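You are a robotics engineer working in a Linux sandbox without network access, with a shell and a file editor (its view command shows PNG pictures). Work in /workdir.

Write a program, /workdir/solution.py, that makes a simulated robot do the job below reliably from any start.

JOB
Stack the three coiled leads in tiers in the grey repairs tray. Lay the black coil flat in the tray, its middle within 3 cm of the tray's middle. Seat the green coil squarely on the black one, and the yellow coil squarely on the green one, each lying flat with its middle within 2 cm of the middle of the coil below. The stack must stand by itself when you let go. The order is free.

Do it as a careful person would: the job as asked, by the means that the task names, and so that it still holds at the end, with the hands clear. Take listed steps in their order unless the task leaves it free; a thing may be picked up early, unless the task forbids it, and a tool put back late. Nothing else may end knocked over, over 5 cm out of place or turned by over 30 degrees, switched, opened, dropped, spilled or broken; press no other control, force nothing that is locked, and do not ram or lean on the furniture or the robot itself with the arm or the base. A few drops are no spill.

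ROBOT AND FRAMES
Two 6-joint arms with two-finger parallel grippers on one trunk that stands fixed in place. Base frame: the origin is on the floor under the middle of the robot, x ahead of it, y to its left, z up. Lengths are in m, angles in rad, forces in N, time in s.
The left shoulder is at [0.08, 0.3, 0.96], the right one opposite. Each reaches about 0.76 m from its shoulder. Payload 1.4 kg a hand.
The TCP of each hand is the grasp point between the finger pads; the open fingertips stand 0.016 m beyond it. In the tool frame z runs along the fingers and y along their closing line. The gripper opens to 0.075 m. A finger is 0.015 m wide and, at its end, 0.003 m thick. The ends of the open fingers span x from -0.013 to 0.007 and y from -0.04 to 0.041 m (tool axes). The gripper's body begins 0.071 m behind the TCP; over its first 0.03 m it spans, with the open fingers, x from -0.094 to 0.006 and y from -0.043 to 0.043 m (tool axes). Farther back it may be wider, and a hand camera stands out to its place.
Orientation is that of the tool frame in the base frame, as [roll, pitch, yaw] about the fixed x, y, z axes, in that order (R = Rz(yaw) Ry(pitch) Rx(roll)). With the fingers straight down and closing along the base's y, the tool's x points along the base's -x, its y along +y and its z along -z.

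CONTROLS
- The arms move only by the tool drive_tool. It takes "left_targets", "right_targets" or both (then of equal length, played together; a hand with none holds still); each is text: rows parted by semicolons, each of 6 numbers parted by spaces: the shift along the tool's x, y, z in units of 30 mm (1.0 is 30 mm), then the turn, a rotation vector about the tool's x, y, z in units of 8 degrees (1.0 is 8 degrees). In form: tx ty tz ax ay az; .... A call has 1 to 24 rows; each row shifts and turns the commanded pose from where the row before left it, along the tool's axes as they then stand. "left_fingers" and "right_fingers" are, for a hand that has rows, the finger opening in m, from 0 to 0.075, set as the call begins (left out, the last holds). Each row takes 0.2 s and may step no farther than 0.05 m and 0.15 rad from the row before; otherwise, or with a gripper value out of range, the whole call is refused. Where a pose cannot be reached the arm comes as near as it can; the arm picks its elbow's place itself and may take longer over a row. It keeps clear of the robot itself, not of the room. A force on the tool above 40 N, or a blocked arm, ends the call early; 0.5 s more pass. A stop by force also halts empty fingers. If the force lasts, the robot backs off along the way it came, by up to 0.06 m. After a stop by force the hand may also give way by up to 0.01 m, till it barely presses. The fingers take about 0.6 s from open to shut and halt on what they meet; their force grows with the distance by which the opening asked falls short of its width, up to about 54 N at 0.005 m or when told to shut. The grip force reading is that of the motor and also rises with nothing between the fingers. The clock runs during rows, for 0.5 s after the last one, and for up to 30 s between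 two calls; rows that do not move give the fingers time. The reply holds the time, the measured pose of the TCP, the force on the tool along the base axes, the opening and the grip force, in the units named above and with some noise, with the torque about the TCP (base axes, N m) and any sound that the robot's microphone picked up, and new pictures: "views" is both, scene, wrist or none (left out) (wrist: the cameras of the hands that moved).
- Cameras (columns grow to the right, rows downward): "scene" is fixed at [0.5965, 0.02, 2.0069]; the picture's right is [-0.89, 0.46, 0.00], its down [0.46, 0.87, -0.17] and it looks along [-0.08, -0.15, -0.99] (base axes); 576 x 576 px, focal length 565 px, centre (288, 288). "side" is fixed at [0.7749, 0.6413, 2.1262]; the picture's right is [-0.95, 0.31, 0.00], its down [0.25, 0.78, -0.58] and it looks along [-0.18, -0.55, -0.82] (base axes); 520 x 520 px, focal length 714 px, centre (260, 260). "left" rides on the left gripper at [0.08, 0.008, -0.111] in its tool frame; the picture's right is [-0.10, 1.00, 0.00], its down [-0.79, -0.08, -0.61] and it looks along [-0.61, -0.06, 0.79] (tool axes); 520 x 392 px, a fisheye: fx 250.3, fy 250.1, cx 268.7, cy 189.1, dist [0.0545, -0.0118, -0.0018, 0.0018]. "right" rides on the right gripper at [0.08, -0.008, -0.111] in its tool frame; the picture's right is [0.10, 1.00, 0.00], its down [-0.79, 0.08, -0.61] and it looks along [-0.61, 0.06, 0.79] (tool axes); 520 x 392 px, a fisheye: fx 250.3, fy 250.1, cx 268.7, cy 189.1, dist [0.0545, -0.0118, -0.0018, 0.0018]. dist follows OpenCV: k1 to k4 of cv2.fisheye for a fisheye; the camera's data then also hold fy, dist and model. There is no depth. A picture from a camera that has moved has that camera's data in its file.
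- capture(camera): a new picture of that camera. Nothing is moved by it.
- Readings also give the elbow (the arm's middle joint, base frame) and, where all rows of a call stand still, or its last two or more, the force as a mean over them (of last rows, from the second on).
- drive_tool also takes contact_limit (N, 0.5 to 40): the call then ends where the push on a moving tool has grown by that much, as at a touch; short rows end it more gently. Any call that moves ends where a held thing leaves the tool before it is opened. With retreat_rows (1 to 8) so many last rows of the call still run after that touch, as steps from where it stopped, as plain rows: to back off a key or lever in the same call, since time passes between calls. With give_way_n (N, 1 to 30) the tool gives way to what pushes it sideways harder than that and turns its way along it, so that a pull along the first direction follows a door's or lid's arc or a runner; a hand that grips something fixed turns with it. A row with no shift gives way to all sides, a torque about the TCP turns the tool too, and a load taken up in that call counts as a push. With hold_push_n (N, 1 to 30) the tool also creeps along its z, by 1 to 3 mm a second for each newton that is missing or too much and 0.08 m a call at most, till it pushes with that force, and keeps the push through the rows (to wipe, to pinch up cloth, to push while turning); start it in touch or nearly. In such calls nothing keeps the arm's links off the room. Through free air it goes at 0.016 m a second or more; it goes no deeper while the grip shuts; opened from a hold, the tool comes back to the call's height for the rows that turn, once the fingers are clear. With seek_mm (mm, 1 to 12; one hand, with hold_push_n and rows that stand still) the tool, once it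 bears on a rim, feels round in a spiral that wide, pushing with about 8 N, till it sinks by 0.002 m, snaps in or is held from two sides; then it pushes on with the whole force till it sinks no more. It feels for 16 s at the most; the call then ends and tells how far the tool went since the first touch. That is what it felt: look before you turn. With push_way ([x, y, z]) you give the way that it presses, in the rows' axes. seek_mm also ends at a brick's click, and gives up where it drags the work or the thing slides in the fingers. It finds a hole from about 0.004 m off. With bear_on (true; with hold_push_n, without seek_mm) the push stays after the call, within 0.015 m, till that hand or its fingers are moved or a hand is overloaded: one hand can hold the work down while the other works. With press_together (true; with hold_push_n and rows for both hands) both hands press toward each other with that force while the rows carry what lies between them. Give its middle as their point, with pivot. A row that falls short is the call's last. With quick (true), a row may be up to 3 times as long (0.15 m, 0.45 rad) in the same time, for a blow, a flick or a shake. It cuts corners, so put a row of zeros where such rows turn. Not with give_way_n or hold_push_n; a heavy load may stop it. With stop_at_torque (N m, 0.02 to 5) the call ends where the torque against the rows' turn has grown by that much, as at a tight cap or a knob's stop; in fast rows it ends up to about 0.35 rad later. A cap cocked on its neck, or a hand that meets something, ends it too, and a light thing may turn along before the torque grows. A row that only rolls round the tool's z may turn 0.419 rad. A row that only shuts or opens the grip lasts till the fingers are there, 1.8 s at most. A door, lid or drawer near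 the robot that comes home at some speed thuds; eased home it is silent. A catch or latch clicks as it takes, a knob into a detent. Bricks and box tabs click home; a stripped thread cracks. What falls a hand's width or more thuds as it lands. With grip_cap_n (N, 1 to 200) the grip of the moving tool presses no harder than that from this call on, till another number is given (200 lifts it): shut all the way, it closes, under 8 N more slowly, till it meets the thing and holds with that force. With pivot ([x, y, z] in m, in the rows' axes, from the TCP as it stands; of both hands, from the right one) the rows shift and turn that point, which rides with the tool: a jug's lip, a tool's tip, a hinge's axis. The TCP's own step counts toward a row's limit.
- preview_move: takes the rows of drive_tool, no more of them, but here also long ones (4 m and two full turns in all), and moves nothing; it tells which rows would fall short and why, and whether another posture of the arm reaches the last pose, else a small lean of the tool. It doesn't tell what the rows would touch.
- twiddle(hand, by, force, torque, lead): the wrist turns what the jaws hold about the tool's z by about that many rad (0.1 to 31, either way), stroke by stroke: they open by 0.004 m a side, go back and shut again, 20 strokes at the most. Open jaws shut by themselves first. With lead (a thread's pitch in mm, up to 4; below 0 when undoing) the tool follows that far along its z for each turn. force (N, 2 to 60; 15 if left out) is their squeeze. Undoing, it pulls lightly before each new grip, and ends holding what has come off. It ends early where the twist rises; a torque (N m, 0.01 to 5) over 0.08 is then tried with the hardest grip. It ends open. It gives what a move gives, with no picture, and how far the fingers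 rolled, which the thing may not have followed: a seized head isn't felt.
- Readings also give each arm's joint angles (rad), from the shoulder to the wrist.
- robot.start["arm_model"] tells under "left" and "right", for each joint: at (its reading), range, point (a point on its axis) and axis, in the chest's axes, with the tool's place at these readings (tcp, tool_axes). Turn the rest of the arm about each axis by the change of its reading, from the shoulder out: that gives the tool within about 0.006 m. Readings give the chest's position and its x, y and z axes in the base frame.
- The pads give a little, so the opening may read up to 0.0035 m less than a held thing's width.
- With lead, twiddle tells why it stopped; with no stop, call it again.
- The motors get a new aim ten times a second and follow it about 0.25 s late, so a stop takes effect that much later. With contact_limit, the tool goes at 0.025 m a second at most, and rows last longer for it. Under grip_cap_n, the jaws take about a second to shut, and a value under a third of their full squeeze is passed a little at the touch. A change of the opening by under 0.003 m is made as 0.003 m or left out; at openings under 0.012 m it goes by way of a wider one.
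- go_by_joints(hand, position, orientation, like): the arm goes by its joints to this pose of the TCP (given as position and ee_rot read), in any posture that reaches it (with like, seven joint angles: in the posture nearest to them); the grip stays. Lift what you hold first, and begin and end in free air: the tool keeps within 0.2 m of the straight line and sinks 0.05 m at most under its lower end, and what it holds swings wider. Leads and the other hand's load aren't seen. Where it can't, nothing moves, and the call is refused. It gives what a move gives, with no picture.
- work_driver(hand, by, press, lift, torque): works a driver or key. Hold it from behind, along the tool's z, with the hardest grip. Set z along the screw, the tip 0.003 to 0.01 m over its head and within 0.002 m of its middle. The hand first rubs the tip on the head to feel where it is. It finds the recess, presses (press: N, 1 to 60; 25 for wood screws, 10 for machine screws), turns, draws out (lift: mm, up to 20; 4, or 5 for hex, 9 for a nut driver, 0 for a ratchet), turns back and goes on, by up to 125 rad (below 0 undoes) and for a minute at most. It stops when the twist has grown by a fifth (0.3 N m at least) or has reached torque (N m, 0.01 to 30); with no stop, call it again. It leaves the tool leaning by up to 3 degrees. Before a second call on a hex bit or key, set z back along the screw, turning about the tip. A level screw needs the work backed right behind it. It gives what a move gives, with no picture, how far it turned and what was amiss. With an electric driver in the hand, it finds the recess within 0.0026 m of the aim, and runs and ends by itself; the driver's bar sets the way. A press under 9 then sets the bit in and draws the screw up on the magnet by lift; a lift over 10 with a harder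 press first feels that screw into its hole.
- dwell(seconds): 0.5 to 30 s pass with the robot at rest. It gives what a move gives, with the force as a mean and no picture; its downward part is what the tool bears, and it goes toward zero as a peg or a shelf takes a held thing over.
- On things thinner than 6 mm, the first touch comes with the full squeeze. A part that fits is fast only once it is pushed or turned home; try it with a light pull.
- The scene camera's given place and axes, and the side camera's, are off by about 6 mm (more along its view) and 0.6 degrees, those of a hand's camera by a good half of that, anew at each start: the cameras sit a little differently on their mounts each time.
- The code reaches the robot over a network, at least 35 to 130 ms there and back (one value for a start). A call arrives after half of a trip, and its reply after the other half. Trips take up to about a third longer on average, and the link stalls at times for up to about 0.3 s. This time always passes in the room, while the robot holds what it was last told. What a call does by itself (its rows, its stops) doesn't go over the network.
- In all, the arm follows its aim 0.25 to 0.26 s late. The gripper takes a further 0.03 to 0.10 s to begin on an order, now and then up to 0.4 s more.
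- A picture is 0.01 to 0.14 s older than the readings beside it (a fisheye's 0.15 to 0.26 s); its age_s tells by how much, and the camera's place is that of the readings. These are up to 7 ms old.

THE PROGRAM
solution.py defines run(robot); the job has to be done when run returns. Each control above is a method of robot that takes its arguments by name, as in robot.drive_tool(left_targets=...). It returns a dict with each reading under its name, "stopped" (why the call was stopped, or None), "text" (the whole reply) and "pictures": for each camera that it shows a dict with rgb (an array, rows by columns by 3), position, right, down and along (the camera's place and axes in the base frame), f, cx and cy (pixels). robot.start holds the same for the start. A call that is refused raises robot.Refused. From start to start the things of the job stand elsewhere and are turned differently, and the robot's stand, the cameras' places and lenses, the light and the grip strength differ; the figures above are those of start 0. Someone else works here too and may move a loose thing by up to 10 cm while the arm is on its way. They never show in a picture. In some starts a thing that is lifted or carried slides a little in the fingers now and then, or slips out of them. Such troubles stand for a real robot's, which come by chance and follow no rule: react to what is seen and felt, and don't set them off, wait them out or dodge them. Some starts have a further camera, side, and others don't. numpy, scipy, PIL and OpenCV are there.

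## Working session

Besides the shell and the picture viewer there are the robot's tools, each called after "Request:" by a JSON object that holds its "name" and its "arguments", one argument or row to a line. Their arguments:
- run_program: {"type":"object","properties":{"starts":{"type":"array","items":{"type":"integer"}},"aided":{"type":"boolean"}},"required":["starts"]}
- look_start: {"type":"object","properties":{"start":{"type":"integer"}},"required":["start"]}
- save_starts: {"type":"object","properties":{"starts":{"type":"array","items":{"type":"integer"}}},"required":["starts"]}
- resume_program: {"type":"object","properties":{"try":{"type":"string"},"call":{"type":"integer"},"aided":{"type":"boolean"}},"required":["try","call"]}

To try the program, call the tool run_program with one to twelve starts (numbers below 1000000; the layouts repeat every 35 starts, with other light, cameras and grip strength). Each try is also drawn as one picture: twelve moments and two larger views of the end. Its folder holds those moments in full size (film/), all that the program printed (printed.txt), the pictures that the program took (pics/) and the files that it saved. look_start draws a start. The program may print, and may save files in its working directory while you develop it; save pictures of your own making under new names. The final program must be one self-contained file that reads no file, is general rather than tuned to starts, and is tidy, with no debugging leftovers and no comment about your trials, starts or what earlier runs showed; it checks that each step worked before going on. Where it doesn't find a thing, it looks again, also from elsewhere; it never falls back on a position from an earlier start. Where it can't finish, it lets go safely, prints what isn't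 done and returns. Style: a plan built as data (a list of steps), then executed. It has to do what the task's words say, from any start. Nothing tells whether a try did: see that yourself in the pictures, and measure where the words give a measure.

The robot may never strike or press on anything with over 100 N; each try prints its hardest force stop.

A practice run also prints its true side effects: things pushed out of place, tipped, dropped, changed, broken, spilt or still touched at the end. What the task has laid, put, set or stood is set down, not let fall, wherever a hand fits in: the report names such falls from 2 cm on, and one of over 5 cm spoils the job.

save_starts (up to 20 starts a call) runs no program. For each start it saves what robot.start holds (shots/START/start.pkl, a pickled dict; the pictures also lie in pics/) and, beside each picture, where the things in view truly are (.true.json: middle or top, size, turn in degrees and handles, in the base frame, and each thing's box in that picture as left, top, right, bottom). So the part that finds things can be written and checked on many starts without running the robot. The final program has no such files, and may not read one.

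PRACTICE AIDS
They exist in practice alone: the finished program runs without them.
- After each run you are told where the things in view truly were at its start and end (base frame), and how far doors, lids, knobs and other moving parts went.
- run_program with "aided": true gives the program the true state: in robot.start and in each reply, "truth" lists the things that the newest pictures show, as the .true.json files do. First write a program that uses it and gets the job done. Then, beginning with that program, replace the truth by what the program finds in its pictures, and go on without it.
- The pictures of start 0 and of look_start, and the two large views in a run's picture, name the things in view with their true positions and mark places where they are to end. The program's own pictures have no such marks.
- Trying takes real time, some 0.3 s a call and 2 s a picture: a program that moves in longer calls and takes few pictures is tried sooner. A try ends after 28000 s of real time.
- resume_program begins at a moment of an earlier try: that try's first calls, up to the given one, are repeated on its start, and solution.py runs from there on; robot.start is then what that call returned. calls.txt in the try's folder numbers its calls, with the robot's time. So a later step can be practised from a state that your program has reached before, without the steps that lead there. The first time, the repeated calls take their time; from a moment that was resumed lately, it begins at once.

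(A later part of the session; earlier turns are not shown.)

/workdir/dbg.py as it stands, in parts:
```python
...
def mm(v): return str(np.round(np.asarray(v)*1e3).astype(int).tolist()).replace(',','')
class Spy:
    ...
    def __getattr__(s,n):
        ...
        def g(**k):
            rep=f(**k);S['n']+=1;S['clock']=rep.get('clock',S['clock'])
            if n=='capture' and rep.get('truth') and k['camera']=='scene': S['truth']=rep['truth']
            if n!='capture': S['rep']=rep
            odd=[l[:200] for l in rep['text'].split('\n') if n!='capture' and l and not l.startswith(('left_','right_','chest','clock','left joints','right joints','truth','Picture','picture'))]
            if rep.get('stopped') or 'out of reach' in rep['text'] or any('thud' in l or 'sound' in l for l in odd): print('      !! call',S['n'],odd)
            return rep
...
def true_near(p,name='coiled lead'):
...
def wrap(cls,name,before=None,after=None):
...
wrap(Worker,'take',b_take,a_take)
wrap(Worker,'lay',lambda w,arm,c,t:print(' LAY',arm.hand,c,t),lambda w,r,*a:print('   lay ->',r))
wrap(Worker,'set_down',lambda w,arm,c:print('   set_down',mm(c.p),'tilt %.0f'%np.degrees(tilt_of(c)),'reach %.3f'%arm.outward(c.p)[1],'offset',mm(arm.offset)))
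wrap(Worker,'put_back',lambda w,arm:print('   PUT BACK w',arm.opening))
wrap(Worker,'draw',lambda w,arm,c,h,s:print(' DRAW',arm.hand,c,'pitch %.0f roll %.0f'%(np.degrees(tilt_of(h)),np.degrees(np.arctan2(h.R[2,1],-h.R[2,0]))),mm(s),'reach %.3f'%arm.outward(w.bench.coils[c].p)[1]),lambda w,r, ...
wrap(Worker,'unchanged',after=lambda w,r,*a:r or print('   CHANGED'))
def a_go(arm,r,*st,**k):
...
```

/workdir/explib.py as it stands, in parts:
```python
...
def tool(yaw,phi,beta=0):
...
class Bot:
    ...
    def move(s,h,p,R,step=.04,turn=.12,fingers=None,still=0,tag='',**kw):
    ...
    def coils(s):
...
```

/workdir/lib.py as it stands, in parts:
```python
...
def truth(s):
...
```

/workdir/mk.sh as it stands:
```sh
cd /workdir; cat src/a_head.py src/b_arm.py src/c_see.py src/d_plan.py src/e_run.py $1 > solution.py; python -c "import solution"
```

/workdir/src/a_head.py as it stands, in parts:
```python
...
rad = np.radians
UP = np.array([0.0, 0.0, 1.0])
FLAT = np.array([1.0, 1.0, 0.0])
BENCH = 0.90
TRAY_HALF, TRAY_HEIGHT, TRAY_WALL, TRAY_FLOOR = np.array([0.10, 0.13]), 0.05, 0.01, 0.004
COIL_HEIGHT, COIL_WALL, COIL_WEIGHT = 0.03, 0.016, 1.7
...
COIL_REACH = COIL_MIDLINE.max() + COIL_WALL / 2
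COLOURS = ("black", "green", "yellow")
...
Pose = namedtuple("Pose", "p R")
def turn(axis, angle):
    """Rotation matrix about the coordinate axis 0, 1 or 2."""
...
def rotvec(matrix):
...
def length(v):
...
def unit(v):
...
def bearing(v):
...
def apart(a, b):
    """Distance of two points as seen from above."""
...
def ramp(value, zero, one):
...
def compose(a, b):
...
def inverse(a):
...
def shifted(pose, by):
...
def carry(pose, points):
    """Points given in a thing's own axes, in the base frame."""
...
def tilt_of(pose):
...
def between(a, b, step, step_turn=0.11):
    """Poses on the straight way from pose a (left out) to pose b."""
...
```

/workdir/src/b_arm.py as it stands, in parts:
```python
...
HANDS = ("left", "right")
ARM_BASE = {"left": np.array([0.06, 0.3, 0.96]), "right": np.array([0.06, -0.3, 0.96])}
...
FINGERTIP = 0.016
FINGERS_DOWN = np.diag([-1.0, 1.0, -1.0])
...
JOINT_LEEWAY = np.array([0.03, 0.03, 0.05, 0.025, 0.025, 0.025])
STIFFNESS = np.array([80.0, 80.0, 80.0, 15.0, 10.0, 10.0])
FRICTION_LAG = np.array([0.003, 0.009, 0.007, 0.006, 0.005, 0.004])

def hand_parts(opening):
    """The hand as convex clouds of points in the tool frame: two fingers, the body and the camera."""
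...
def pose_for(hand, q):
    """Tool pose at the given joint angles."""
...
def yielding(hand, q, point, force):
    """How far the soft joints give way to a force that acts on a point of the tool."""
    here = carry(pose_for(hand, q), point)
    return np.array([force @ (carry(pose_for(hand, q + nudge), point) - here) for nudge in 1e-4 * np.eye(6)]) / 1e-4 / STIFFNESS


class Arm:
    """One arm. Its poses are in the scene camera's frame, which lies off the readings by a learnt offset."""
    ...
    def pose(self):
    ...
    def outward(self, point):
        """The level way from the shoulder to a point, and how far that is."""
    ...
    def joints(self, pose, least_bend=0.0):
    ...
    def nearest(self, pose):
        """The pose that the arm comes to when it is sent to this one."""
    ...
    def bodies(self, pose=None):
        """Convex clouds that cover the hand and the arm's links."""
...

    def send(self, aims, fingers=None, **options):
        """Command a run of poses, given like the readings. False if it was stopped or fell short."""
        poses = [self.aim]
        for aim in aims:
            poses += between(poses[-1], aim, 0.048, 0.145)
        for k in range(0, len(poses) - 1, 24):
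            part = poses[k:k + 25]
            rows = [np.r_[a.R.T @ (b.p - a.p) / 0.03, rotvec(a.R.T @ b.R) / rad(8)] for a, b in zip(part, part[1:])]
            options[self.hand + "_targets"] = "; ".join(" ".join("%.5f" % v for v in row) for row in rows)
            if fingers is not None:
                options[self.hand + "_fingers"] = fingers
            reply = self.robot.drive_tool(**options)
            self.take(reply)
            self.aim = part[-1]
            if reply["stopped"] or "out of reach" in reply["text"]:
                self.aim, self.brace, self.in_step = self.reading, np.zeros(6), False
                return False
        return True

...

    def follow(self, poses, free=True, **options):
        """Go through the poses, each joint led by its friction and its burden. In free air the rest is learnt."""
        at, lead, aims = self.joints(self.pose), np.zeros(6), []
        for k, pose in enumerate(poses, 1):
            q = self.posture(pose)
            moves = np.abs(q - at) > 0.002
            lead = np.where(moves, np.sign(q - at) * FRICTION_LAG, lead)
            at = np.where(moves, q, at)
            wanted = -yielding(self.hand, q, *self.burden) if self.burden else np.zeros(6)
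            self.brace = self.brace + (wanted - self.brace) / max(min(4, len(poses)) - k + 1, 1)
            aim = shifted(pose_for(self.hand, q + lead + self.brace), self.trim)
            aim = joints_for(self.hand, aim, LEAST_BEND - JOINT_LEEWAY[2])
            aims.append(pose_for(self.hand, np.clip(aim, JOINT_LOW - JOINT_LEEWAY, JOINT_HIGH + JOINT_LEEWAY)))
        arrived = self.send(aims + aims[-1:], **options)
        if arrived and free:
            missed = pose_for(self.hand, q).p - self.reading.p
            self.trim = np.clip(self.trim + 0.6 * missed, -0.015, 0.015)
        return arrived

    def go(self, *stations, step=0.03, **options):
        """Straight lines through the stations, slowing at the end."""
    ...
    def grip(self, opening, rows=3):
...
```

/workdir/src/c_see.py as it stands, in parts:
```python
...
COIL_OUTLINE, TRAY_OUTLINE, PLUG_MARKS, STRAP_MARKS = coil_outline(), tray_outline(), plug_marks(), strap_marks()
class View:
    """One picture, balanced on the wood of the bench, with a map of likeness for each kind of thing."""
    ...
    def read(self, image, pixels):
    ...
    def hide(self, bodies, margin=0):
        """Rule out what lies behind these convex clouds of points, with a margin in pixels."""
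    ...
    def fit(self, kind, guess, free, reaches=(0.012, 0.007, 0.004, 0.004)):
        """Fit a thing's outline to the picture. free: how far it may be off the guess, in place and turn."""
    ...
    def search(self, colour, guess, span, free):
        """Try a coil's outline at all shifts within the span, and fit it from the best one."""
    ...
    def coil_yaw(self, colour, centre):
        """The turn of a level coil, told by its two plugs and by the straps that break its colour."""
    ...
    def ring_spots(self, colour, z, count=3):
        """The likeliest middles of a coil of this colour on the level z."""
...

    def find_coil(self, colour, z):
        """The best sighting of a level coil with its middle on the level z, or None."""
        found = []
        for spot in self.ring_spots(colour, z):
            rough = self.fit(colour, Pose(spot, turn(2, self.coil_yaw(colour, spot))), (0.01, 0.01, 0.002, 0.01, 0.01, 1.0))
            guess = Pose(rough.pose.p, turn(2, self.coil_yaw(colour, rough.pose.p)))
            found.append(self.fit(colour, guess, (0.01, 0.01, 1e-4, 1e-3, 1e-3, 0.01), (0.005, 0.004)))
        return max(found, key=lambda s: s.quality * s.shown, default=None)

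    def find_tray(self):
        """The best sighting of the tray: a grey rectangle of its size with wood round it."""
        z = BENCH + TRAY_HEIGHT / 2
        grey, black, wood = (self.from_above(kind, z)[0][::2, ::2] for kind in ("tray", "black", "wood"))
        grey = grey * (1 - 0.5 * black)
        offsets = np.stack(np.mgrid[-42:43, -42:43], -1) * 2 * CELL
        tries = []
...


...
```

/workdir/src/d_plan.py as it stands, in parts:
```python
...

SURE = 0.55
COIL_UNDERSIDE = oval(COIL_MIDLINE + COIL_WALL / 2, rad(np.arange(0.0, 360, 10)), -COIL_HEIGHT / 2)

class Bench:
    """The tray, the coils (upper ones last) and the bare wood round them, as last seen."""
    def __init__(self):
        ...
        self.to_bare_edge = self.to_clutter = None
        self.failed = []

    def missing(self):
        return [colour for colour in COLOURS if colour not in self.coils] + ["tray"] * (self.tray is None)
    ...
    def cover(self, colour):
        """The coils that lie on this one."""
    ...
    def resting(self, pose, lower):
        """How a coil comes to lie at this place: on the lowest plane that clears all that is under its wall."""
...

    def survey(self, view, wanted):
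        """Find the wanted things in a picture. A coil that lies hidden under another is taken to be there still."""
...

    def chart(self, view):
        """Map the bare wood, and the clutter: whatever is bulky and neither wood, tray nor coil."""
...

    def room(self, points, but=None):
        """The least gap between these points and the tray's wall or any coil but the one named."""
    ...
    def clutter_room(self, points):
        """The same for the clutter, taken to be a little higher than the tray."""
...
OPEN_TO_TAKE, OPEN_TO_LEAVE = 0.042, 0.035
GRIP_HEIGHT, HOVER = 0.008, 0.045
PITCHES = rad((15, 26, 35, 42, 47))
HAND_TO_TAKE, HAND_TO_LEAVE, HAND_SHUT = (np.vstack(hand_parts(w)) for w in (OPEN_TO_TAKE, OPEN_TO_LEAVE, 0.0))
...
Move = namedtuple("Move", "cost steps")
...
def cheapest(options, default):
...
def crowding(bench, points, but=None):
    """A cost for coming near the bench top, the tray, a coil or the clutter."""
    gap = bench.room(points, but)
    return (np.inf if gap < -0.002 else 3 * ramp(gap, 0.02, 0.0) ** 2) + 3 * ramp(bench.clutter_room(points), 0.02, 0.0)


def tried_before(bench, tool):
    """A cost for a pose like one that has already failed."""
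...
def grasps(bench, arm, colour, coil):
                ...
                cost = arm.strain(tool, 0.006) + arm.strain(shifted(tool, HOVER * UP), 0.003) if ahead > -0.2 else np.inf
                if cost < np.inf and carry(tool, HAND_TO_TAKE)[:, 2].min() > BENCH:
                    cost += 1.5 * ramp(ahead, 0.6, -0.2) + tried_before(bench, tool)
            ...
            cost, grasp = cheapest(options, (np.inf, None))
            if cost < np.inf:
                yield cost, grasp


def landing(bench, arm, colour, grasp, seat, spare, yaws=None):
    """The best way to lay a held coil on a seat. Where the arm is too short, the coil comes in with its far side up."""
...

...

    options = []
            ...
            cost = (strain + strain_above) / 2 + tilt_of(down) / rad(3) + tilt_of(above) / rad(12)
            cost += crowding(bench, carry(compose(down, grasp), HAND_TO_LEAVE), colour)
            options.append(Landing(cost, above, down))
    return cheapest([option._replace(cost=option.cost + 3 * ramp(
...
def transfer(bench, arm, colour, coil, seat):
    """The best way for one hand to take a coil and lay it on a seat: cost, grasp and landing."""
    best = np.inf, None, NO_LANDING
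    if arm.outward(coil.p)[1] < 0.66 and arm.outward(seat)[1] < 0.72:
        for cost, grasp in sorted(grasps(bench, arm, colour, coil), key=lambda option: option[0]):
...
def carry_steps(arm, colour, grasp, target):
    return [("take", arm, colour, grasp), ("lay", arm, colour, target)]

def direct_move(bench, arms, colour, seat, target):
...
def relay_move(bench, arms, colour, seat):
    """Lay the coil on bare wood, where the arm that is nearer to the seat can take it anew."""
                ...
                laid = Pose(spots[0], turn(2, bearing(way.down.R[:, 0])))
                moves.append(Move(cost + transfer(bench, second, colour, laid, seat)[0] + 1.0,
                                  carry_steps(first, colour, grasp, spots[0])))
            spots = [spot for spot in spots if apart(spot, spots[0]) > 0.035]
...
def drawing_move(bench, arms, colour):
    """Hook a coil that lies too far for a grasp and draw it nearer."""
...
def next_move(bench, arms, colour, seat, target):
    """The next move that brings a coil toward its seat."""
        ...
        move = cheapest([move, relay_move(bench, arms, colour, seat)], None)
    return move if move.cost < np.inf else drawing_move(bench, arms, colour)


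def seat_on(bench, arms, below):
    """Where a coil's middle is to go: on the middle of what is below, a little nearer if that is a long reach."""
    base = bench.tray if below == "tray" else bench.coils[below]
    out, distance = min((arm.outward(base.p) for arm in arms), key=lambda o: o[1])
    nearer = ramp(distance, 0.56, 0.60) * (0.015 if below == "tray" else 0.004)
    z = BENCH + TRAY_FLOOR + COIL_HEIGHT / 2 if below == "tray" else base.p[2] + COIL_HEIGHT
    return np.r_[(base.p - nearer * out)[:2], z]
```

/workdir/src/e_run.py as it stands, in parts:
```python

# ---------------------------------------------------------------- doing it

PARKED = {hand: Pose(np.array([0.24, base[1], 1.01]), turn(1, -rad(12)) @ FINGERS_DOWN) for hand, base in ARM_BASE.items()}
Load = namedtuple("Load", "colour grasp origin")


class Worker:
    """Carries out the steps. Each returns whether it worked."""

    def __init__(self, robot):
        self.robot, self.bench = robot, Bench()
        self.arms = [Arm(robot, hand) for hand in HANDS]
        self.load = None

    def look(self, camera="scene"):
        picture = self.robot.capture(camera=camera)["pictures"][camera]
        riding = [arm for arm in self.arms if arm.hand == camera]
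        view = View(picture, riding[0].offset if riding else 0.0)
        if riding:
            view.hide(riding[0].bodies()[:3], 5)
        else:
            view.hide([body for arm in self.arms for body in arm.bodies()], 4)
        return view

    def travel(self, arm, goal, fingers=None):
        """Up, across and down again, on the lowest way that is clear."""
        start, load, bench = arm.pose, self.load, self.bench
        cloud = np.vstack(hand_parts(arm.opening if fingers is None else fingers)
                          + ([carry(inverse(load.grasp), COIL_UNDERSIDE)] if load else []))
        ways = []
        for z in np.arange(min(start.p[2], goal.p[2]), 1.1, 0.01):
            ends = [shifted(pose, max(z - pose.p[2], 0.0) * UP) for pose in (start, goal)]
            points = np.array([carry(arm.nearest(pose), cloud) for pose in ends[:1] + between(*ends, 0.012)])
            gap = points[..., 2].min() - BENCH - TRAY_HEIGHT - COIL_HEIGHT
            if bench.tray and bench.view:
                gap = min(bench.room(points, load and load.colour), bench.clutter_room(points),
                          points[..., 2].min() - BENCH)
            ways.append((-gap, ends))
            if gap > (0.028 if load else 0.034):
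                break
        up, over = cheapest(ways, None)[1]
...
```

View /workdir/v/t.png

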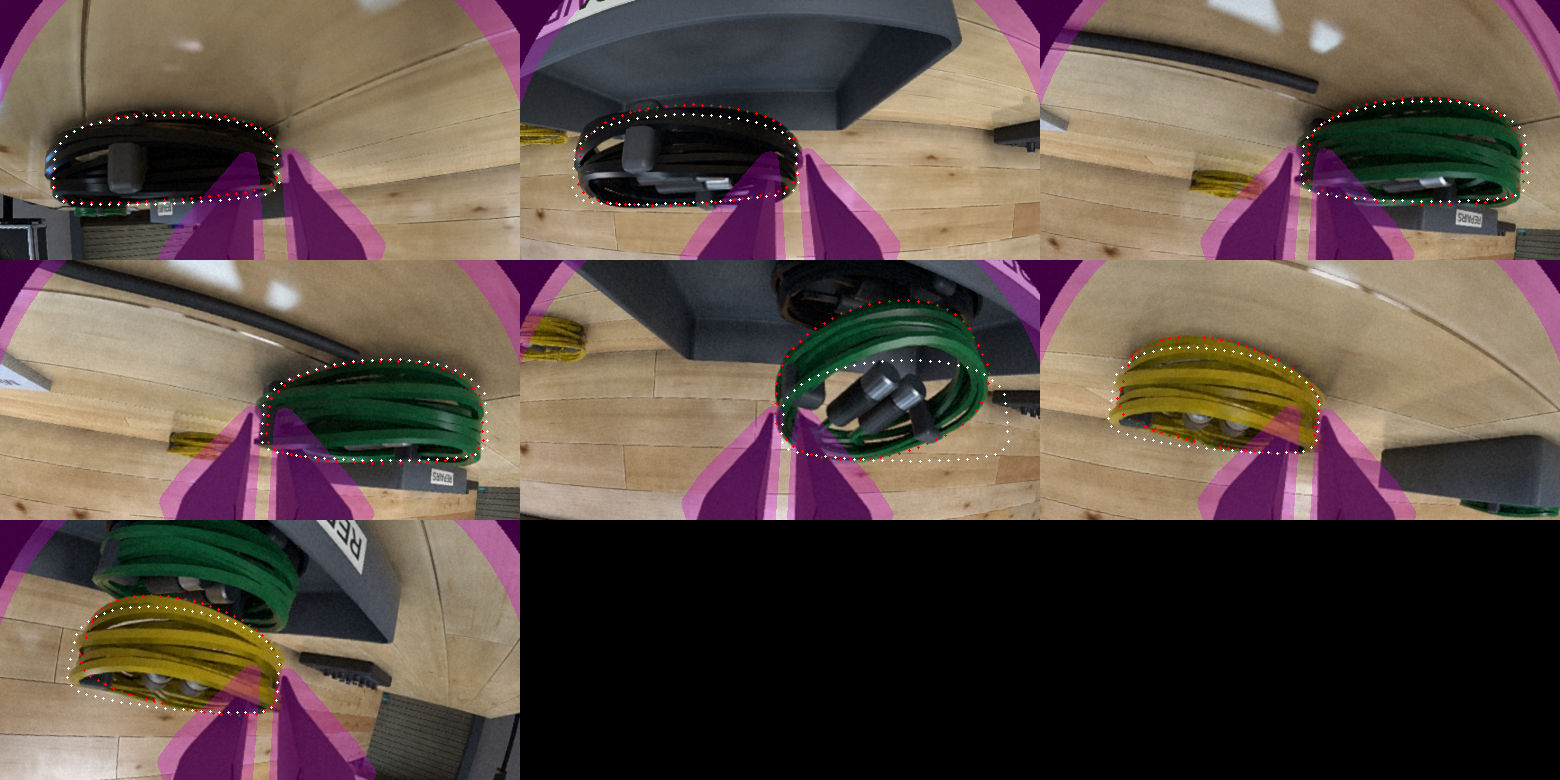

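```bash
cd /workdir; cp -r src src_v1; python - <<'E'
s=open('src/b_arm.py').read()
s=s.replace("STIFFNESS = np.array([80.0, 80.0, 80.0, 15.0, 10.0, 10.0])","STIFFNESS = np.array([80.0, 80.0, 80.0, 10.0, 9.0, 9.0])")
s=s.replace("FRICTION_LAG = np.array([0.003, 0.009, 0.007, 0.006, 0.005, 0.004])","FRICTION_LAG = np.array([0.003, 0.012, 0.008, 0.007, 0.005, 0.005])\nHAND_DROOP = np.array([-0.02, 0.0, -0.11]), -0.8 * UP")
s=s.replace('''    return np.array([force @ (carry(pose_for(hand, q + nudge), point) - here) for nudge in 1e-4 * np.eye(6)]) / 1e-4 / STIFFNESS
''','''    levers = np.array([carry(pose_for(hand, q + nudge), point) - here for nudge in 1e-4 * np.eye(6)]) / 1e-4
    return levers @ force / STIFFNESS
''')
s=s.replace("wanted = -yielding(self.hand, q, *self.burden) if self.burden else np.zeros(6)","wanted = -sum(yielding(self.hand, q, *load) for load in (HAND_DROOP, self.burden) if load)")
a=s.index('    def send(');b=s.index('    def follow(')
s=s[:a]+'''    def call(self, control, **arguments):
        """Use a control and take the readings. False if it was refused, was stopped or fell short."""
        try:
            reply = getattr(self.robot, control)(**arguments)
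        except self.robot.Refused:
            return False
        self.take(reply)
        if reply["stopped"] or "out of reach" in reply["text"]:
            self.aim, self.brace, self.in_step = self.reading, np.zeros(6), False
            return False
        return True

    def send(self, aims, fingers=None):
        """Command a run of poses, given like the readings."""
        poses = [self.aim]
        for aim in aims:
            poses += between(poses[-1], aim, 0.048, 0.145)
        for k in range(0, len(poses) - 1, 24):
            part = poses[k:k + 25]
            rows = [np.r_[a.R.T @ (b.p - a.p) / 0.03, rotvec(a.R.T @ b.R) / rad(8)] for a, b in zip(part, part[1:])]
            arguments = {self.hand + "_targets": "; ".join(" ".join("%.5f" % v for v in row) for row in rows)}
            if fingers is not None:
                arguments[self.hand + "_fingers"] = fingers
            if not self.call("drive_tool", **arguments):
                return False
            self.aim = part[-1]
        return True

    def rest_at(self, pose):
        """Go to a pose nearby by the joints. That also brings the robot's commanded pose into step with the aim."""
        aim = shifted(pose, -self.offset)
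        if self.call("go_by_joints", hand=self.hand, position=aim.p.tolist(),
                     orientation=Rotation.from_matrix(aim.R).as_euler("xyz").tolist(),
                     like=list(self.robot.start[self.hand + "_joint angles"])):
            self.aim, self.brace, self.in_step = aim, np.zeros(6), True

'''+s[b:]
s=s.replace("def follow(self, poses, free=True, **options):","def follow(self, poses, free=True, fingers=None):").replace("self.send(aims + aims[-1:], **options)","self.send(aims + aims[-1:], fingers)")
open('src/b_arm.py','w').write(s)

s=open('src/d_plan.py').read()
s=s.replace('''        self.failed = []

''','''        self.failed, self.fallen, self.faint = [], set(), set()

''')
a=s.index('    def survey(');b=s.index('    def chart(')
s=s[:a]+'''    def note_tray(self, view):
        found, before = view.find_tray(), self.tray
        self.tray = found.pose if found and found.quality > SURE and found.shown > 0.5 else None
        if before and self.tray and apart(before.p, self.tray.p) > 0.008:
            for colour, coil in self.coils.items():
                if apart(coil.p, before.p) < 0.06:
                    self.coils[colour] = shifted(coil, self.tray.p - before.p)

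    def note_coil(self, view, colour):
        """A coil that lies hidden under another is taken to be there still."""
        known = self.coils.get(colour)
        covered = bool(known and self.cover(colour))
        levels = ([known.p[2]] if known else []) + ([] if covered else LEVELS)
        found = view.find_coil(colour, levels)
        if found and found.quality > (VERY_SURE if covered else SURE):
            moved = apart(found.pose.p, known.p) if known else np.inf
            if moved > 0.04 and not covered:
                self.lay(colour, found.pose)
            elif moved > 0.012 or not covered:
                self.coils[colour] = found.pose
        elif not covered:
            self.coils.pop(colour, None)
            return
        view.hide([carry(self.coils[colour], COIL_OUTLINE)])

    def survey(self, view, wanted):
        """Find the wanted things in a picture, upper coils first, and work out how each coil rests."""
        if "tray" in wanted:
            self.note_tray(view)
        for colour in self.missing() + list(reversed(self.coils)):
            if colour in wanted and colour != "tray":
                self.note_coil(view, colour)
        lower = []
        for colour, coil in self.coils.items() if self.tray else ():
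            for _ in range(3):
                ray, rest = coil.p - view.origin, self.resting(coil, lower)
                coil = Pose(view.origin + ray * (rest.p[2] - view.origin[2]) / ray[2], rest.R)
            self.coils[colour] = coil
            lower.append(coil)

    def unchanged(self, view, place, but=None):
        """Whether the things near a place still lie where they did, as far as they can be seen."""
        for name, known in [("tray", self.tray), *self.coils.items()]:
            if name == but or name in self.faint or apart(known.p, place) > 0.25 or name != "tray" and self.cover(name):
                continue
            here = view.fit(name, known, (0.01, 0.01, 1e-4, 1e-3, 1e-3, 0.02))
            if here.shown > 0.4:
                if here.quality < 0.35 or apart(here.pose.p, known.p) > 0.008:
                    return False
            elif name != "tray":
                found = view.find_coil(name, [known.p[2]])
                if found and found.quality > VERY_SURE and found.shown > 0.4 and apart(found.pose.p, known.p) > 0.012:
                    return False
        return True

'''+s[b:]
s=s.replace("SURE = 0.55\n","SURE, VERY_SURE = 0.55, 0.75\nLEVELS = [BENCH + COIL_HEIGHT * (tier + 0.5) for tier in range(3)]\n")
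s=s.replace("PITCHES = rad((15, 26, 35, 42, 47))","PITCHES = rad((15, 26, 35, 42, 47, 54, 60, 66))")
s=s.replace('''    gap = bench.room(points, but)
    return (np.inf if gap < -0.002 else 3 * ramp(gap, 0.02, 0.0) ** 2) + 3 * ramp(bench.clutter_room(points), 0.02, 0.0)
''','''    gap = bench.room(points, but)
    if gap < -0.002 or points[:, 2].min() < BENCH:
        return np.inf
    return 3 * ramp(gap, 0.02, 0.0) ** 2 + 3 * ramp(bench.clutter_room(points), 0.02, 0.0)
''')
s=s.replace("if cost < np.inf and carry(tool, HAND_TO_TAKE)[:, 2].min() > BENCH:","if cost < np.inf:")
s=s.replace('''            cost += crowding(bench, carry(compose(down, grasp), HAND_TO_LEAVE), colour)
''','''            tool = compose(down, grasp)
            cost += crowding(bench, carry(tool, HAND_TO_LEAVE), colour) + tried_before(bench, tool)
''')
s=s.replace("if arm.outward(coil.p)[1] < 0.66 and","if arm.outward(coil.p)[1] < 0.70 and")
a=s.index('def seat_on(')
s=s[:a]+'''def seat_on(bench, arms, below):
    """Where a coil's middle is to go: on the middle of what is below, a little nearer if that is a long reach."""
    base = bench.tray if below == "tray" else bench.coils[below]
    outs, distances = zip(*(arm.outward(base.p) for arm in arms))
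    if below == "tray":
        nearer, z = 0.015 * ramp(max(distances), 0.59, 0.65), BENCH + TRAY_FLOOR + COIL_HEIGHT / 2
    else:
        nearer, z = 0.003 * ramp(min(distances), 0.61, 0.65), base.p[2] + COIL_HEIGHT
    return np.r_[(base.p - nearer * unit(sum(outs)))[:2], z]
'''
open('src/d_plan.py','w').write(s)

s=open('src/c_see.py').read()
a=s.index('    def find_coil(');b=s.index('    def find_tray(')
s=s[:a]+'''    def find_coil(self, colour, levels):
        """The best sighting of a level coil with its middle on one of the levels, or None."""
        best = None
        for z in levels:
            for spot in self.ring_spots(colour, z):
                guess = Pose(spot, turn(2, self.coil_yaw(colour, spot)))
                rough = self.fit(colour, guess, (0.01, 0.01, 0.002, 0.01, 0.01, 1.0)).pose.p
                guess = Pose(rough, turn(2, self.coil_yaw(colour, rough)))
                seen = self.fit(colour, guess, (0.01, 0.01, 1e-4, 1e-3, 1e-3, 0.01), (0.005, 0.004))
                if not best or seen.quality * seen.shown > best.quality * best.shown:
                    best = seen
            if best and best.quality > 0.8:
                break
        return best

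'''+s[b:]
open('src/c_see.py','w').write(s)

open('src/e_run.py','w').write('''

# ---------------------------------------------------------------- doing it

PARKED = {hand: Pose(np.array([0.24, base[1], 1.01]), turn(1, -rad(12)) @ FINGERS_DOWN)
          for hand, base in ARM_BASE.items()}
LOOKOUT = {hand: Pose(np.array([0.38, 0.7 * base[1], 1.14]), turn(1, -rad(30)) @ FINGERS_DOWN)
           for hand, base in ARM_BASE.items()}

Load = namedtuple("Load", "colour grasp origin taken")


class Worker:
    """Carries out the steps. Each returns whether it worked."""

    def __init__(self, robot):
        self.robot, self.bench = robot, Bench()
        self.arms = [Arm(robot, hand) for hand in HANDS]
        self.load = None

    def look(self, camera="scene"):
        """A new picture, with what the arms hide ruled out."""
        picture = self.robot.capture(camera=camera)["pictures"][camera]
        riding = [arm for arm in self.arms if arm.hand == camera]
        view = View(picture, riding[0].offset if riding else 0.0)
        if riding:
            view.hide(riding[0].bodies()[:3], 5)
        else:
            view.hide([body for arm in self.arms for body in arm.bodies()], 4)
        return view

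    def travel(self, arm, goal, fingers=None):
        """Up, across and down again, on the lowest way that is clear."""
        start, load, bench = arm.pose, self.load, self.bench
        cloud = np.vstack(hand_parts(arm.opening if fingers is None else fingers)
                          + ([carry(inverse(load.grasp), COIL_UNDERSIDE)] if load else []))
        ways = []
        for z in np.arange(min(start.p[2], goal.p[2]), 1.15, 0.01):
            ends = [shifted(pose, max(z - pose.p[2], 0.0) * UP) for pose in (start, goal)]
            points = np.array([carry(arm.nearest(pose), cloud) for pose in ends[:1] + between(*ends, 0.012)])
            gap = points[..., 2].min() - BENCH
            if bench.view and not bench.missing():
                gap = min(gap, bench.room(points, load and load.colour), bench.clutter_room(points))
            else:
                gap -= 3 * COIL_HEIGHT
            ways.append((-gap, ends))
            if gap > (0.028 if load else 0.034):
                break
        up, over = cheapest(ways, None)[1]
        for _ in range(3 if load else 0):
            if arm.pose.p[2] < arm.nearest(up).p[2] - 0.006 and not arm.go(up, step=0.02):
                return False
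        return arm.go(up, over, goal, fingers=fingers)

    def park(self):
        """Draw both arms back from the bench. One that sticks on the way rises and sets out anew."""
        for arm in self.arms:
            home = PARKED[arm.hand]
            if length(arm.pose.p - home.p) > 0.05 and not self.travel(arm, home, OPEN_TO_LEAVE):
                high = Pose(np.r_[(arm.pose.p - 0.02 * arm.outward(arm.pose.p)[0])[:2], 1.07], arm.pose.R)
                arm.go(shifted(arm.pose, 0.04 * UP), high, free=False)
                arm.rest_at(arm.nearest(high))
                self.travel(arm, home, OPEN_TO_LEAVE)
            if not arm.in_step:
                arm.rest_at(home)
            arm.trim = np.zeros(3)

    def other_views(self):
        """Pictures of the bench from elsewhere."""
        if "side" in self.robot.start["pictures"]:
            yield self.look("side")
        for arm in self.arms:
            self.travel(arm, LOOKOUT[arm.hand])
            views = self.look(), self.look(arm.hand)
            self.park()
            yield from views

    def survey(self):
        """Look at the whole bench with the arms drawn back; for what is not found, look again and from elsewhere."""
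        bench = self.bench
        self.park()
        view = self.look()
        bench.survey(view, ("tray",) + COLOURS)
        if bench.missing():
            bench.survey(self.look(), bench.missing())
        bench.faint = set(bench.missing())
        for other in self.other_views() if bench.missing() else ():
            bench.survey(other, bench.missing())
            if not bench.missing():
                break
        if bench.tray:
            bench.chart(view)

    def approach(self, arm, colour, goal, fingers):
        """Hover over the goal, and set the hand right by its own camera."""
        coil, hover, offset = self.bench.coils[colour], shifted(goal, HOVER * UP), arm.offset
        spot, sighted = compose(inverse(coil), goal).p, False
        arrived = self.travel(arm, hover, fingers)
        for _ in range(3 if arrived else 0):
            seen = self.look(arm.hand).search(colour, coil, (0.03, 0.03, 0.015), (0.01, 0.01, 0.01, 0.06, 0.06, 0.03))
            sighted = seen.quality > SURE and seen.shown > 0.35
            if not sighted:
                break
            arm.offset = arm.offset + goal.p - carry(seen.pose, spot)
            if apart(arm.pose.p, hover.p) < 0.006:
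                break
            sighted = arm.go(hover, step=0.012)
        if sighted and self.bench.unchanged(self.look(), goal.p):
            return length(rotvec(arm.nearest(goal).R.T @ goal.R)) < rad(6)
        arm.offset = offset
        return False

    def holding(self, arm):
        return 0.6 * COIL_WALL < arm.opening < 1.8 * COIL_WALL

    def take(self, arm, colour, grasp):
        """Grip a coil by its wall."""
        coil = self.bench.coils[colour]
        goal = compose(coil, shifted(grasp, 0.002 * unit(grasp.p * FLAT)))
        if (self.approach(arm, colour, goal, OPEN_TO_TAKE) and arm.go(goal, step=0.012, free=False)
                and arm.pose.p[2] < goal.p[2] + 0.008):
            arm.grip(0.0, 4)
            if self.holding(arm):
                self.load = Load(colour, shifted(grasp, (arm.pose.p[2] - goal.p[2]) * UP), coil, arm.pose)
                arm.burden = inverse(grasp).p, -COIL_WEIGHT * UP
                return True
            arm.grip(OPEN_TO_LEAVE)
        self.bench.failed.append(goal)
        return False

    def check_grasp(self, arm):
        """See by the hand's camera how the coil now sits in the fingers. A slight tilt is the wrist's own play."""
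        expected = compose(arm.pose, inverse(self.load.grasp))
        seen = self.look(arm.hand).search(self.load.colour, expected, (0.02, 0.02, 0.02),
                                          (0.01, 0.01, 0.01, 0.25, 0.25, 0.03))
        if seen.quality > SURE and seen.shown > 0.35:
            tipped = length(seen.pose.R[:, 2] - expected.R[:, 2]) > rad(9)
            held = Pose(seen.pose.p, seen.pose.R if tipped else expected.R)
            self.load = self.load._replace(grasp=compose(inverse(held), arm.pose))

    def bring(self, arm, seat):
        """Carry the held coil over a seat and line it up there. Gives its landing, or None."""
        bench, colour = self.bench, self.load.colour
        way = landing(bench, arm, colour, self.load.grasp, seat, 0.004)
        if not way.above or not self.travel(arm, compose(way.above, self.load.grasp)):
            return None
        for _ in range(3):
            self.check_grasp(arm)
            grasp, view = self.load.grasp, self.look()
            expected = compose(arm.pose, inverse(grasp))
            seen = view.search(colour, expected, (0.025, 0.025, 0), (0.01, 0.01, 1e-3, 0.02, 0.02, 0.05))
            if seen.quality > SURE and seen.shown > 0.25:
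                arm.offset = arm.offset + (seen.pose.p - expected.p) * FLAT
            view.hide([carry(compose(arm.pose, inverse(grasp)), COIL_OUTLINE)], 3)
            if not bench.unchanged(view, seat, colour):
                bench.failed.append(compose(way.down, grasp))
                return None
            yaw = bearing(way.down.R[:, 0])
            for changes in ((0,), (-8, 8, -16, 16)):
                way = landing(bench, arm, colour, grasp, seat, 0.0, [yaw + rad(change) for change in changes])
                if way.above:
                    break
            else:
                return None
            if apart(arm.pose.p, compose(way.above, grasp).p) < 0.005:
                break
            if not arm.go(compose(way.above, grasp), step=0.01):
                return None
        return way if self.holding(arm) else None

    def lower(self, arm, tool):
        """Lower the held coil until it bears. False if it stays too high or is lost."""
        arm.go(shifted(tool, 0.012 * UP), step=0.015, free=False)
        burden, arm.burden = arm.burden, None
        arm.go(shifted(tool, -0.003 * UP), step=0.004, free=False)
        if self.holding(arm) and arm.pose.p[2] < tool.p[2] + 0.018:
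            return True
        arm.burden = burden
        self.bench.failed.append(tool)
        return False

    def release(self, arm, coil):
        """Ease the grip so that a tilted coil settles flat, then open and rise."""
        width, colour = arm.opening, self.load.colour
        for ease in np.arange(0.0035, 0.028 * tilt_of(coil) + 0.001, 0.0035):
            arm.grip(width + ease, 1)
        arm.grip(OPEN_TO_LEAVE)
        self.load = arm.burden = None
        self.bench.lay(colour, coil)
        self.bench.fallen.discard(colour)
        arm.go(shifted(arm.pose, 0.04 * UP), step=0.015, free=False)

    def put_back(self, arm):
        """Return the held coil to where it was taken, unless it has slipped out."""
        load = self.load
        if self.holding(arm):
            self.travel(arm, shifted(load.taken, HOVER * UP))
        if self.holding(arm):
            self.lower(arm, load.taken)
        if self.holding(arm):
            self.release(arm, load.origin)
        else:
            self.load = arm.burden = None
            self.bench.coils.pop(load.colour)
            self.bench.fallen.add(load.colour)

    def lay(self, arm, target):
        """Set the held coil down on the thing named, or on a bare spot."""
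        way = self.bring(arm, seat_on(self.bench, self.arms, target) if isinstance(target, str) else target)
        if way and self.lower(arm, compose(way.down, self.load.grasp)):
            self.release(arm, way.down)
            return True
        self.put_back(arm)
        return False

    def draw(self, arm, colour, hook, stroke):
        """Press the shut fingertips into a coil and slide it along the bench."""
        goal = shifted(hook, self.bench.coils[colour].p)
        self.bench.failed.append(goal)
        if not self.approach(arm, colour, goal, 0.0):
            return False
        drawn = arm.go(goal, step=0.01, free=False)
        arm.burden = FINGERTIP * UP, HOOK_FORCE * UP
        drawn = drawn and arm.follow([goal] * 4, free=False)
        arm.burden = FINGERTIP * UP, HOOK_FORCE * (UP - unit(stroke))
        drawn = drawn and arm.go(shifted(goal, stroke), step=0.01, free=False)
        arm.burden = None
        arm.go(shifted(arm.pose, HOVER * UP - 0.05 * stroke), step=0.015, free=False)
        self.bench.coils[colour] = shifted(self.bench.coils[colour], stroke)
        return drawn


# ---------------------------------------------------------------- the job

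PLAN = [("black", "tray", 0.025), ("green", "black", 0.015), ("yellow", "green", 0.015)]
MOST_MOVES = 24


def seated(worker, colour, below, tolerance):
    """Whether a coil is seen to lie flat on the thing below, with its middle within the tolerance."""
    bench = worker.bench
    if {colour, below, "tray"} & set(bench.missing()):
        return False
    coil, base = bench.coils[colour], bench.tray if below == "tray" else bench.coils[below]
    return (apart(coil.p, base.p) < tolerance and tilt_of(coil) < rad(4)
            and abs(coil.p[2] - seat_on(bench, worker.arms, below)[2]) < 0.008)


def next_steps(worker):
    """The steps of the next move for the first tier that is not done. A coil that fell into place is set down anew."""
    bench, arms = worker.bench, worker.arms
    for tier, (colour, below, tolerance) in enumerate(PLAN):
        if {colour, "tray"} & set(bench.missing()):
            return []
        seat, in_place = seat_on(bench, arms, below), seated(worker, colour, below, tolerance)
        if in_place and colour in bench.fallen and not bench.cover(colour):
            steps = direct_move(bench, arms, colour, seat, below).steps
            bench.fallen.discard(colour)
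            if steps:
                return steps
        if not in_place:
            in_the_way = [other for other, coil in bench.coils.items() if other in COLOURS[tier + 1:]
                          and (other in bench.cover(colour) or apart(coil.p, seat) < 2 * COIL_REACH - 0.004)]
            if in_the_way:
                return relay_move(bench, arms, in_the_way[-1], seat).steps
            return next_move(bench, arms, colour, seat, below).steps
    return []


def run(robot):
    worker = Worker(robot)
    worker.survey()
    for _ in range(MOST_MOVES):
        steps = next_steps(worker)
        if not steps:
            break
        for action, *details in steps:
            if not getattr(worker, action)(*details):
                break
        worker.survey()
    for name in worker.bench.missing():
        print("Not found:", name)
    left = [(colour, below) for colour, below, tolerance in PLAN if not seated(worker, colour, below, tolerance)]
    for colour, below in left:
        print("Not done: the %s coil is not seated on the %s" % (colour, below if below == "tray" else below + " coil"))
    if not left:
        print("Done: black, green and yellow are stacked in the tray.")
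''')
s=open('src/d_plan.py').read()
s=s.replace('("lay", arm, colour, target)','("lay", arm, target)')
s=s.replace("GRIP_HEIGHT, HOVER = 0.008, 0.045\n","GRIP_HEIGHT, HOVER, HOOK_FORCE = 0.008, 0.045, 3.5\n")
s=s.replace('''                moves.append(Move(cost + transfer(bench, second, colour, laid, seat)[0] + 1.0,
                                  carry_steps(first, colour, grasp, spots[0])))''','''                onward = min(transfer(bench, second, colour, laid, seat)[0], 100.0)
                moves.append(Move(cost + onward + 1.0, carry_steps(first, colour, grasp, spots[0])))''')
s=s.replace("    return move if move.cost < np.inf else drawing_move(bench, arms, colour)","    return move if move.cost < 100 else drawing_move(bench, arms, colour)")
open('src/d_plan.py','w').write(s)

s=open('dbg.py').read()
s=s.replace("wrap(Worker,'lay',lambda w,arm,c,t:print(' LAY',arm.hand,c,t),lambda w,r,*a:print('   lay ->',r))","wrap(Worker,'lay',lambda w,arm,t:print(' LAY',arm.hand,w.load.colour,t),lambda w,r,*a:print('   lay ->',r))")
s=s.replace("wrap(Worker,'set_down',lambda w,arm,c:print('   set_down',mm(c.p),'tilt %.0f'%np.degrees(tilt_of(c)),'reach %.3f'%arm.outward(c.p)[1],'offset',mm(arm.offset)))","wrap(Worker,'release',lambda w,arm,c:print('   release',mm(c.p),'tilt %.0f'%np.degrees(tilt_of(c)),'reach %.3f'%arm.outward(c.p)[1],'offset',mm(arm.offset),'high',mm(arm.pose.p[2]-compose(c,w.load.grasp).p[2])))")
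s=s.replace("wrap(Worker,'unchanged',after=lambda w,r,*a:r or print('   CHANGED'))","wrap(Bench,'unchanged',after=lambda b,r,*a:r or print('   CHANGED',true_near(a[1])))")
s=s.replace("""            rep=f(**k);S['n']+=1""","""            try: rep=f(**k)
            except s.r.Refused as e: print('      !! REFUSED',n,str(e)[:200]);raise
            S['n']+=1""")
open('dbg.py','w').write(s)
E
sh mk.sh dbg.py; cat t6.py t1.py
```

```text
exec(open('lib.py').read())
class Fake: pass
def describe(st):
    if st[0]=='draw':
        R=st[3].R;g=np.degrees(np.arccos(-R[2,2]));return 'draw%s g%.0f roll%.0f %.0fmm'%(st[1].hand[0],g,np.degrees(np.arctan2(R[2,1],-R[2,0])),length(st[4])*1e3)
def sim(s,rng=None):
    r=Fake();r.start=load(s);arms=[Arm(r,h) for h in HANDS];b=Bench();v=View(r.start['pictures']['scene'])
    v.hide([x for a in arms for x in a.bodies()],3) if s%35 not in (2,15) else None
    b.survey(v,b.missing())
    if b.missing(): print(s,'missing',b.missing());return
    b.chart(v);out=[];t0=time.time()
    if rng is not None:
        a=rng.uniform(0,6.28);c=shifted(b.coils['yellow'],rng.uniform(.05,.1)*np.array([np.cos(a),np.sin(a),0]))
        if b.room(carry(c,COIL_UNDERSIDE),'yellow')>0.005: b.coils['yellow']=c
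    yd=arms[1].outward(b.coils['yellow'].p)[1]
    for colour,below in zip(COLOURS,('tray','black','green')):
        line=[]
        for k in range(7):
            seat=seat_on(b,arms,below);m=next_move(b,arms,colour,seat,below)
            if not m.steps: line.append('STUCK');break
            st=m.steps[0]
            if st[0]=='draw':
                pts=carry(shifted(st[3],b.coils[colour].p),HAND_SHUT)
                line.append(describe(st)+' gap%.0f low%.0f'%(1e3*b.room(pts+np.linspace(0,1,5)[:,None,None]*st[4],colour),1e3*(pts[:,2].min()-BENCH)));b.lay(colour,shifted(b.coils[colour],st[4]*.85));continue
            tgt=m.steps[1][3];final=isinstance(tgt,str);sp=seat if final else tgt
            w=landing(b,st[1],colour,st[3],sp,0.008)
            line.append('%s%s p%.0f t%.0f/%.0f c%.1f'%('' if final else 'via',st[1].hand[0].upper(),np.degrees(np.arccos(-st[3].R[2,2])),np.degrees(tilt_of(w.down)),np.degrees(tilt_of(w.above)),m.cost))
            b.lay(colour,Pose(sp,turn(2,bearing(w.down.R[:,0]))))
            if final: break
        out.append(', '.join(line))
    print('%2d y%.2f'%(s,yd),' | '.join(out),'%.0fs'%(time.time()-t0),flush=True)
if __name__=='__main__':
    for s in eval(sys.argv[1]): sim(s,np.random.default_rng(s) if len(sys.argv)>2 else None)
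exec(open('lib.py').read())
cam=sys.argv[1];rows=[]
for s in range(40):
    d=load(s);T=truth(s);v=View(d['pictures'][cam])
    F={'tray':v.find_tray(),**{c:v.find_coil(c,.915) for c in COLOURS}}
    if any(f is None for f in F.values()): print(s,'missing',[k for k in F if F[k] is None]);continue
    A=np.array([T[k].p[:2] for k in F]);B=np.array([F[k].pose.p[:2] for k in F]);a=(A-A.mean(0))@[1,1j];b=(B-B.mean(0))@[1,1j]
    z=(b@a.conj())/(a@a.conj());res=np.abs(b-z*a)*1e3
    yaw=[wrap(np.degrees(bearing(F[k].pose.R[:,0])-bearing(T[k].R[:,0])),180 if k=='tray' else 360) for k in F];q=[F[k].quality for k in F]
    rows.append(np.r_[res,np.abs(yaw),q])
    if res.max()>3.5 or np.abs(yaw).max()>10 or min(q)<.7: print(s,res.round(1),np.round(yaw),np.round(q,2))
print(np.mean(rows,0).round(2))
```

```bash
cd /workdir; sed -i 's/v.find_coil(c,.915)/v.find_coil(c,[.915])/' t1.py; sed -i 's/m.steps\[1\]\[3\]/m.steps[1][2]/' t6.py; cat > t11.py <<'E'
exec(open('lib.py').read())
cam=sys.argv[1];out=[]
for s in range(40):
    d=load(s);T=truth(s);v=View(d['pictures'][cam]);row=[]
    for c in COLOURS:
        v.hide([carry(T[c],COIL_OUTLINE*1.25)],3)
    for c in COLOURS:
        f=v.find_coil(c,LEVELS);row.append((round(f.quality,2),round(f.shown,2),f.pose.p.round(2).tolist()) if f and f.quality>.45 else None)
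    if any(row): print(s,row)
E
python t11.py scene > o1.txt & timeout 550 python t6.py 'range(35)' | cut -c1-200; wait; cat o1.txt
```

```text
 0 y0.70 L p47 t0/4 c4.9 | R p35 t0/0 c1.8 | drawr g52 roll-55 120mm gap39 low20, R p47 t0/0 c1.7 1s
 1 y0.69 L p47 t0/2 c1.4 | R p42 t0/0 c1.8 | drawr g49 roll-55 120mm gap18 low20, R p47 t0/0 c1.8 1s
 2 y0.60 R p35 t0/0 c3.9 | R p15 t0/0 c2.8 | R p47 t0/0 c6.3 1s
 3 y0.73 L p47 t0/0 c0.5 | R p47 t0/0 c1.8 | drawr g55 roll75 120mm gap43 low21, R p47 t0/0 c2.3 1s
 4 y0.72 L p47 t0/2 c2.2 | R p47 t2/6 c6.1 | drawr g58 roll55 120mm gap68 low20, R p47 t6/8 c6.1 2s
 5 y0.72 L p47 t0/0 c1.1 | R p42 t0/0 c1.6 | drawr g58 roll55 120mm gap20 low20, R p47 t0/0 c2.0 1s
 6 y0.67 L p42 t0/0 c0.9 | R p35 t0/0 c1.7 | drawr g52 roll0 119mm gap77 low16, R p42 t0/0 c1.6 1s
 7 y0.68 L p42 t0/0 c0.4 | R p35 t0/0 c1.6 | drawr g52 roll0 120mm gap118 low16, R p47 t0/0 c1.8 1s
 8 y0.73 viaL p47 t0/0 c4.0, R p47 t0/2 c1.5 | R p47 t0/4 c3.1 | drawr g61 roll-55 120mm gap20 low13, R p47 t0/4 c3.8 2s
 9 y0.71 L p47 t0/6 c2.1 | R p42 t0/0 c1.7 | drawr g55 roll55 120mm gap97 low20, R p47 t0/0 c2.1 1s
10 y0.70 L p26 t0/0 c0.2 | L p47 t0/0 c3.3 | drawr g52 roll-55 120mm gap18 low20, R p47 t0/0 c2.4 1s
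11 y0.72 L p42 t0/2 c1.2 | R p26 t0/0 c2.2 | drawr g58 roll-55 120mm gap17 low20, R p47 t0/0 c2.8 1s
12 y0.71 L p47 t0/6 c2.4 | R p42 t0/0 c1.9 | drawr g55 roll55 120mm gap20 low20, R p47 t0/0 c1.8 1s
13 y0.73 viaL p35 t0/0 c3.7, R p42 t0/0 c2.6 | R p26 t0/0 c3.9 | drawr g55 roll-75 120mm gap29 low21, R p47 t0/0 c3.5 2s
14 y0.62 L p42 t0/2 c4.4 | R p35 t0/0 c1.7 | R p47 t0/0 c2.2 0s
15 y0.61 L p35 t0/8 c3.9 | R p42 t0/0 c4.7 | R p47 t0/0 c1.8 1s
16 y0.67 L p35 t0/6 c2.9 | R p35 t0/0 c1.7 | drawr g49 roll0 118mm gap86 low20, R p42 t0/0 c1.7 1s
17 y0.74 viaL p35 t0/0 c11.2, L p42 t16/22 c9.9 | R p47 t16/20 c8.6 | drawr g61 roll75 120mm gap52 low21, drawr g46 roll0 90mm gap140 low20, R p47 t16/18 c8.4 7s
18 y0.75 L p47 t0/6 c1.6 | viaR p47 t0/0 c7.3, L p47 t2/6 c3.7 | drawr g64 roll75 120mm gap82 low20, drawr g46 roll0 102mm gap174 low20, viaR p42 t0/0 c5.3, L p47 t4/6 c3.8 4s
19 y0.73 L p47 t0/8 c1.9 | R p47 t0/0 c2.3 | drawr g61 roll-55 120mm gap34 low13, R p47 t0/0 c4.1 1s
20 y0.70 L p47 t0/4 c1.8 | R p35 t0/0 c1.8 | drawr g52 roll-55 120mm gap31 low20, R p47 t0/0 c2.0 1s
21 y0.69 L p42 t0/0 c0.5 | L p47 t0/0 c4.7 | drawr g43 roll95 120mm gap58 low22, R p47 t0/0 c2.0 1s
22 y0.71 L p35 t0/0 c0.0 | R p47 t0/4 c2.9 | drawr g55 roll55 120mm gap80 low20, R p47 t2/4 c3.0 1s
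23 y0.70 L p35 t0/0 c0.7 | viaR p35 t0/0 c3.3, L p42 t0/0 c2.2 | drawr g52 roll55 120mm gap78 low20, viaR p47 t0/0 c3.8, L p42 t0/0 c2.3 3s
24 y0.69 L p47 t0/0 c2.1 | R p47 t6/10 c6.1 | drawr g52 roll55 120mm gap77 low20, R p47 t10/12 c6.1 2s
25 y0.62 L p47 t0/4 c2.7 | R p26 t0/0 c2.1 | R p47 t0/0 c2.5 1s
26 y0.64 R p35 t0/0 c2.4 | R p26 t0/0 c2.5 | drawr g46 roll0 94mm gap20 low20, R p47 t0/0 c1.9 1s
27 y0.73 L p47 t0/4 c1.3 | R p47 t2/6 c3.0 | drawr g61 roll55 120mm gap64 low13, drawr g43 roll0 82mm gap148 low20, R p47 t2/4 c3.4 1s
28 y0.62 L p35 t0/0 c1.0 | L p35 t0/0 c6.1 | R p47 t4/8 c7.8 2s
29 y0.58 L p42 t0/0 c0.6 | R p42 t0/0 c4.7 | R p42 t0/0 c2.3 1s
30 y0.72 L p47 t0/2 c3.5 | R p26 t0/0 c1.9 | drawr g58 roll-55 120mm gap33 low20, R p47 t0/0 c3.1 1s
31 y0.72 L p42 t0/0 c1.7 | R p47 t0/0 c2.2 | drawr g58 roll55 120mm gap49 low20, R p47 t0/0 c2.7 1s
32 y0.67 L p42 t0/2 c4.2 | R p42 t0/0 c2.0 | drawr g49 roll0 120mm gap22 low20, R p42 t0/0 c1.8 1s
33 y0.69 L p47 t0/0 c0.7 | R p47 t0/0 c4.0 | drawr g52 roll30 120mm gap97 low17, R p47 t0/0 c2.5 1s
34 y0.73 L p42 t0/0 c0.6 | R p35 t0/0 c2.3 | drawr g61 roll-55 120mm gap19 low13, drawr g43 roll0 77mm gap44 low20, R p42 t0/0 c1.7 1s
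17 [(np.float64(0.45), np.float64(1.0), [0.32, -0.08, 0.97]), None, None]
19 [(np.float64(0.5), np.float64(1.0), [0.27, 0.05, 0.94]), None, None]
25 [(np.float64(0.52), np.float64(1.0), [0.28, -0.39, 0.97]), None, None]
26 [(np.float64(0.46), np.float64(1.0), [0.28, -0.12, 0.98]), None, None]
29 [None, (np.float64(0.84), np.float64(0.27), [0.35, -0.29, 0.91]), (np.float64(0.81), np.float64(0.3), [0.66, -0.37, 0.91])]
30 [(np.float64(0.5), np.float64(1.0), [0.27, 0.06, 0.97]), None, None]
31 [(np.float64(0.53), np.float64(1.0), [0.29, -0.03, 0.91]), None, None]
```

```bash
cd /workdir; sed -i 's/SURE, VERY_SURE = 0.55, 0.75/SURE, VERY_SURE = 0.6, 0.75/' src/d_plan.py; sh mk.sh dbg.py; cat > sum.py <<'E'
import re,sys,glob,math
for d in sorted(sum([glob.glob('runs/'+p) for p in sys.argv[1:]],[])):
    L=[l.rstrip() for l in open(d+'/printed.txt') if l.strip()];ev=[]
    for l in L:
        w=l.split()
        if w[0] in('TAKE','DRAW'): ev.append(('T' if w[0]=='TAKE' else 'D')+w[1][0]+w[2][0])
        elif w[0]=='LAY' and w[3][0]=='[': ev.append('via')
        elif w[0]=='release': ev.append('t%s/h%s'%(w[w.index('tilt')+1],w[-1]))
        elif w[0]=='CHANGED': ev.append('CHG')
        elif w[0]=='PUT': ev.append('BACK')
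        elif '-> False' in l: ev.append('x')
        elif w[0]=='!!': ev.append('SLIP' if 'left the tool' in l else 'FORCE' if 'passed its limit' in l else 'BLOCK' if 'blocked' in l else 'OOR' if 'out of reach' in l else 'REF' if 'REFUSED' in l else 'snd')
        elif w[0] in('Not','Traceback'): ev.append(l[:30])
    last=[l for l in L if l.startswith('SURVEY')][-1]
    P={m[0]:(int(m[1]),int(m[2])) for m in re.findall(r'\| (\w+) \[(\d+) (-?\d+) ',last)};m=re.search(r'tray \[(\d+) (-?\d+)',last);P['tray']=m and (int(m[1]),int(m[2]))
    off=[round(math.dist(P[a],P[b])) if P.get(a) and P.get(b) else None for a,b in(('black','tray'),('green','black'),('yellow','green'))]
    print(d[5:],off,' '.join(ev),L[-1][10:])
E
```

```text
(no output)
```

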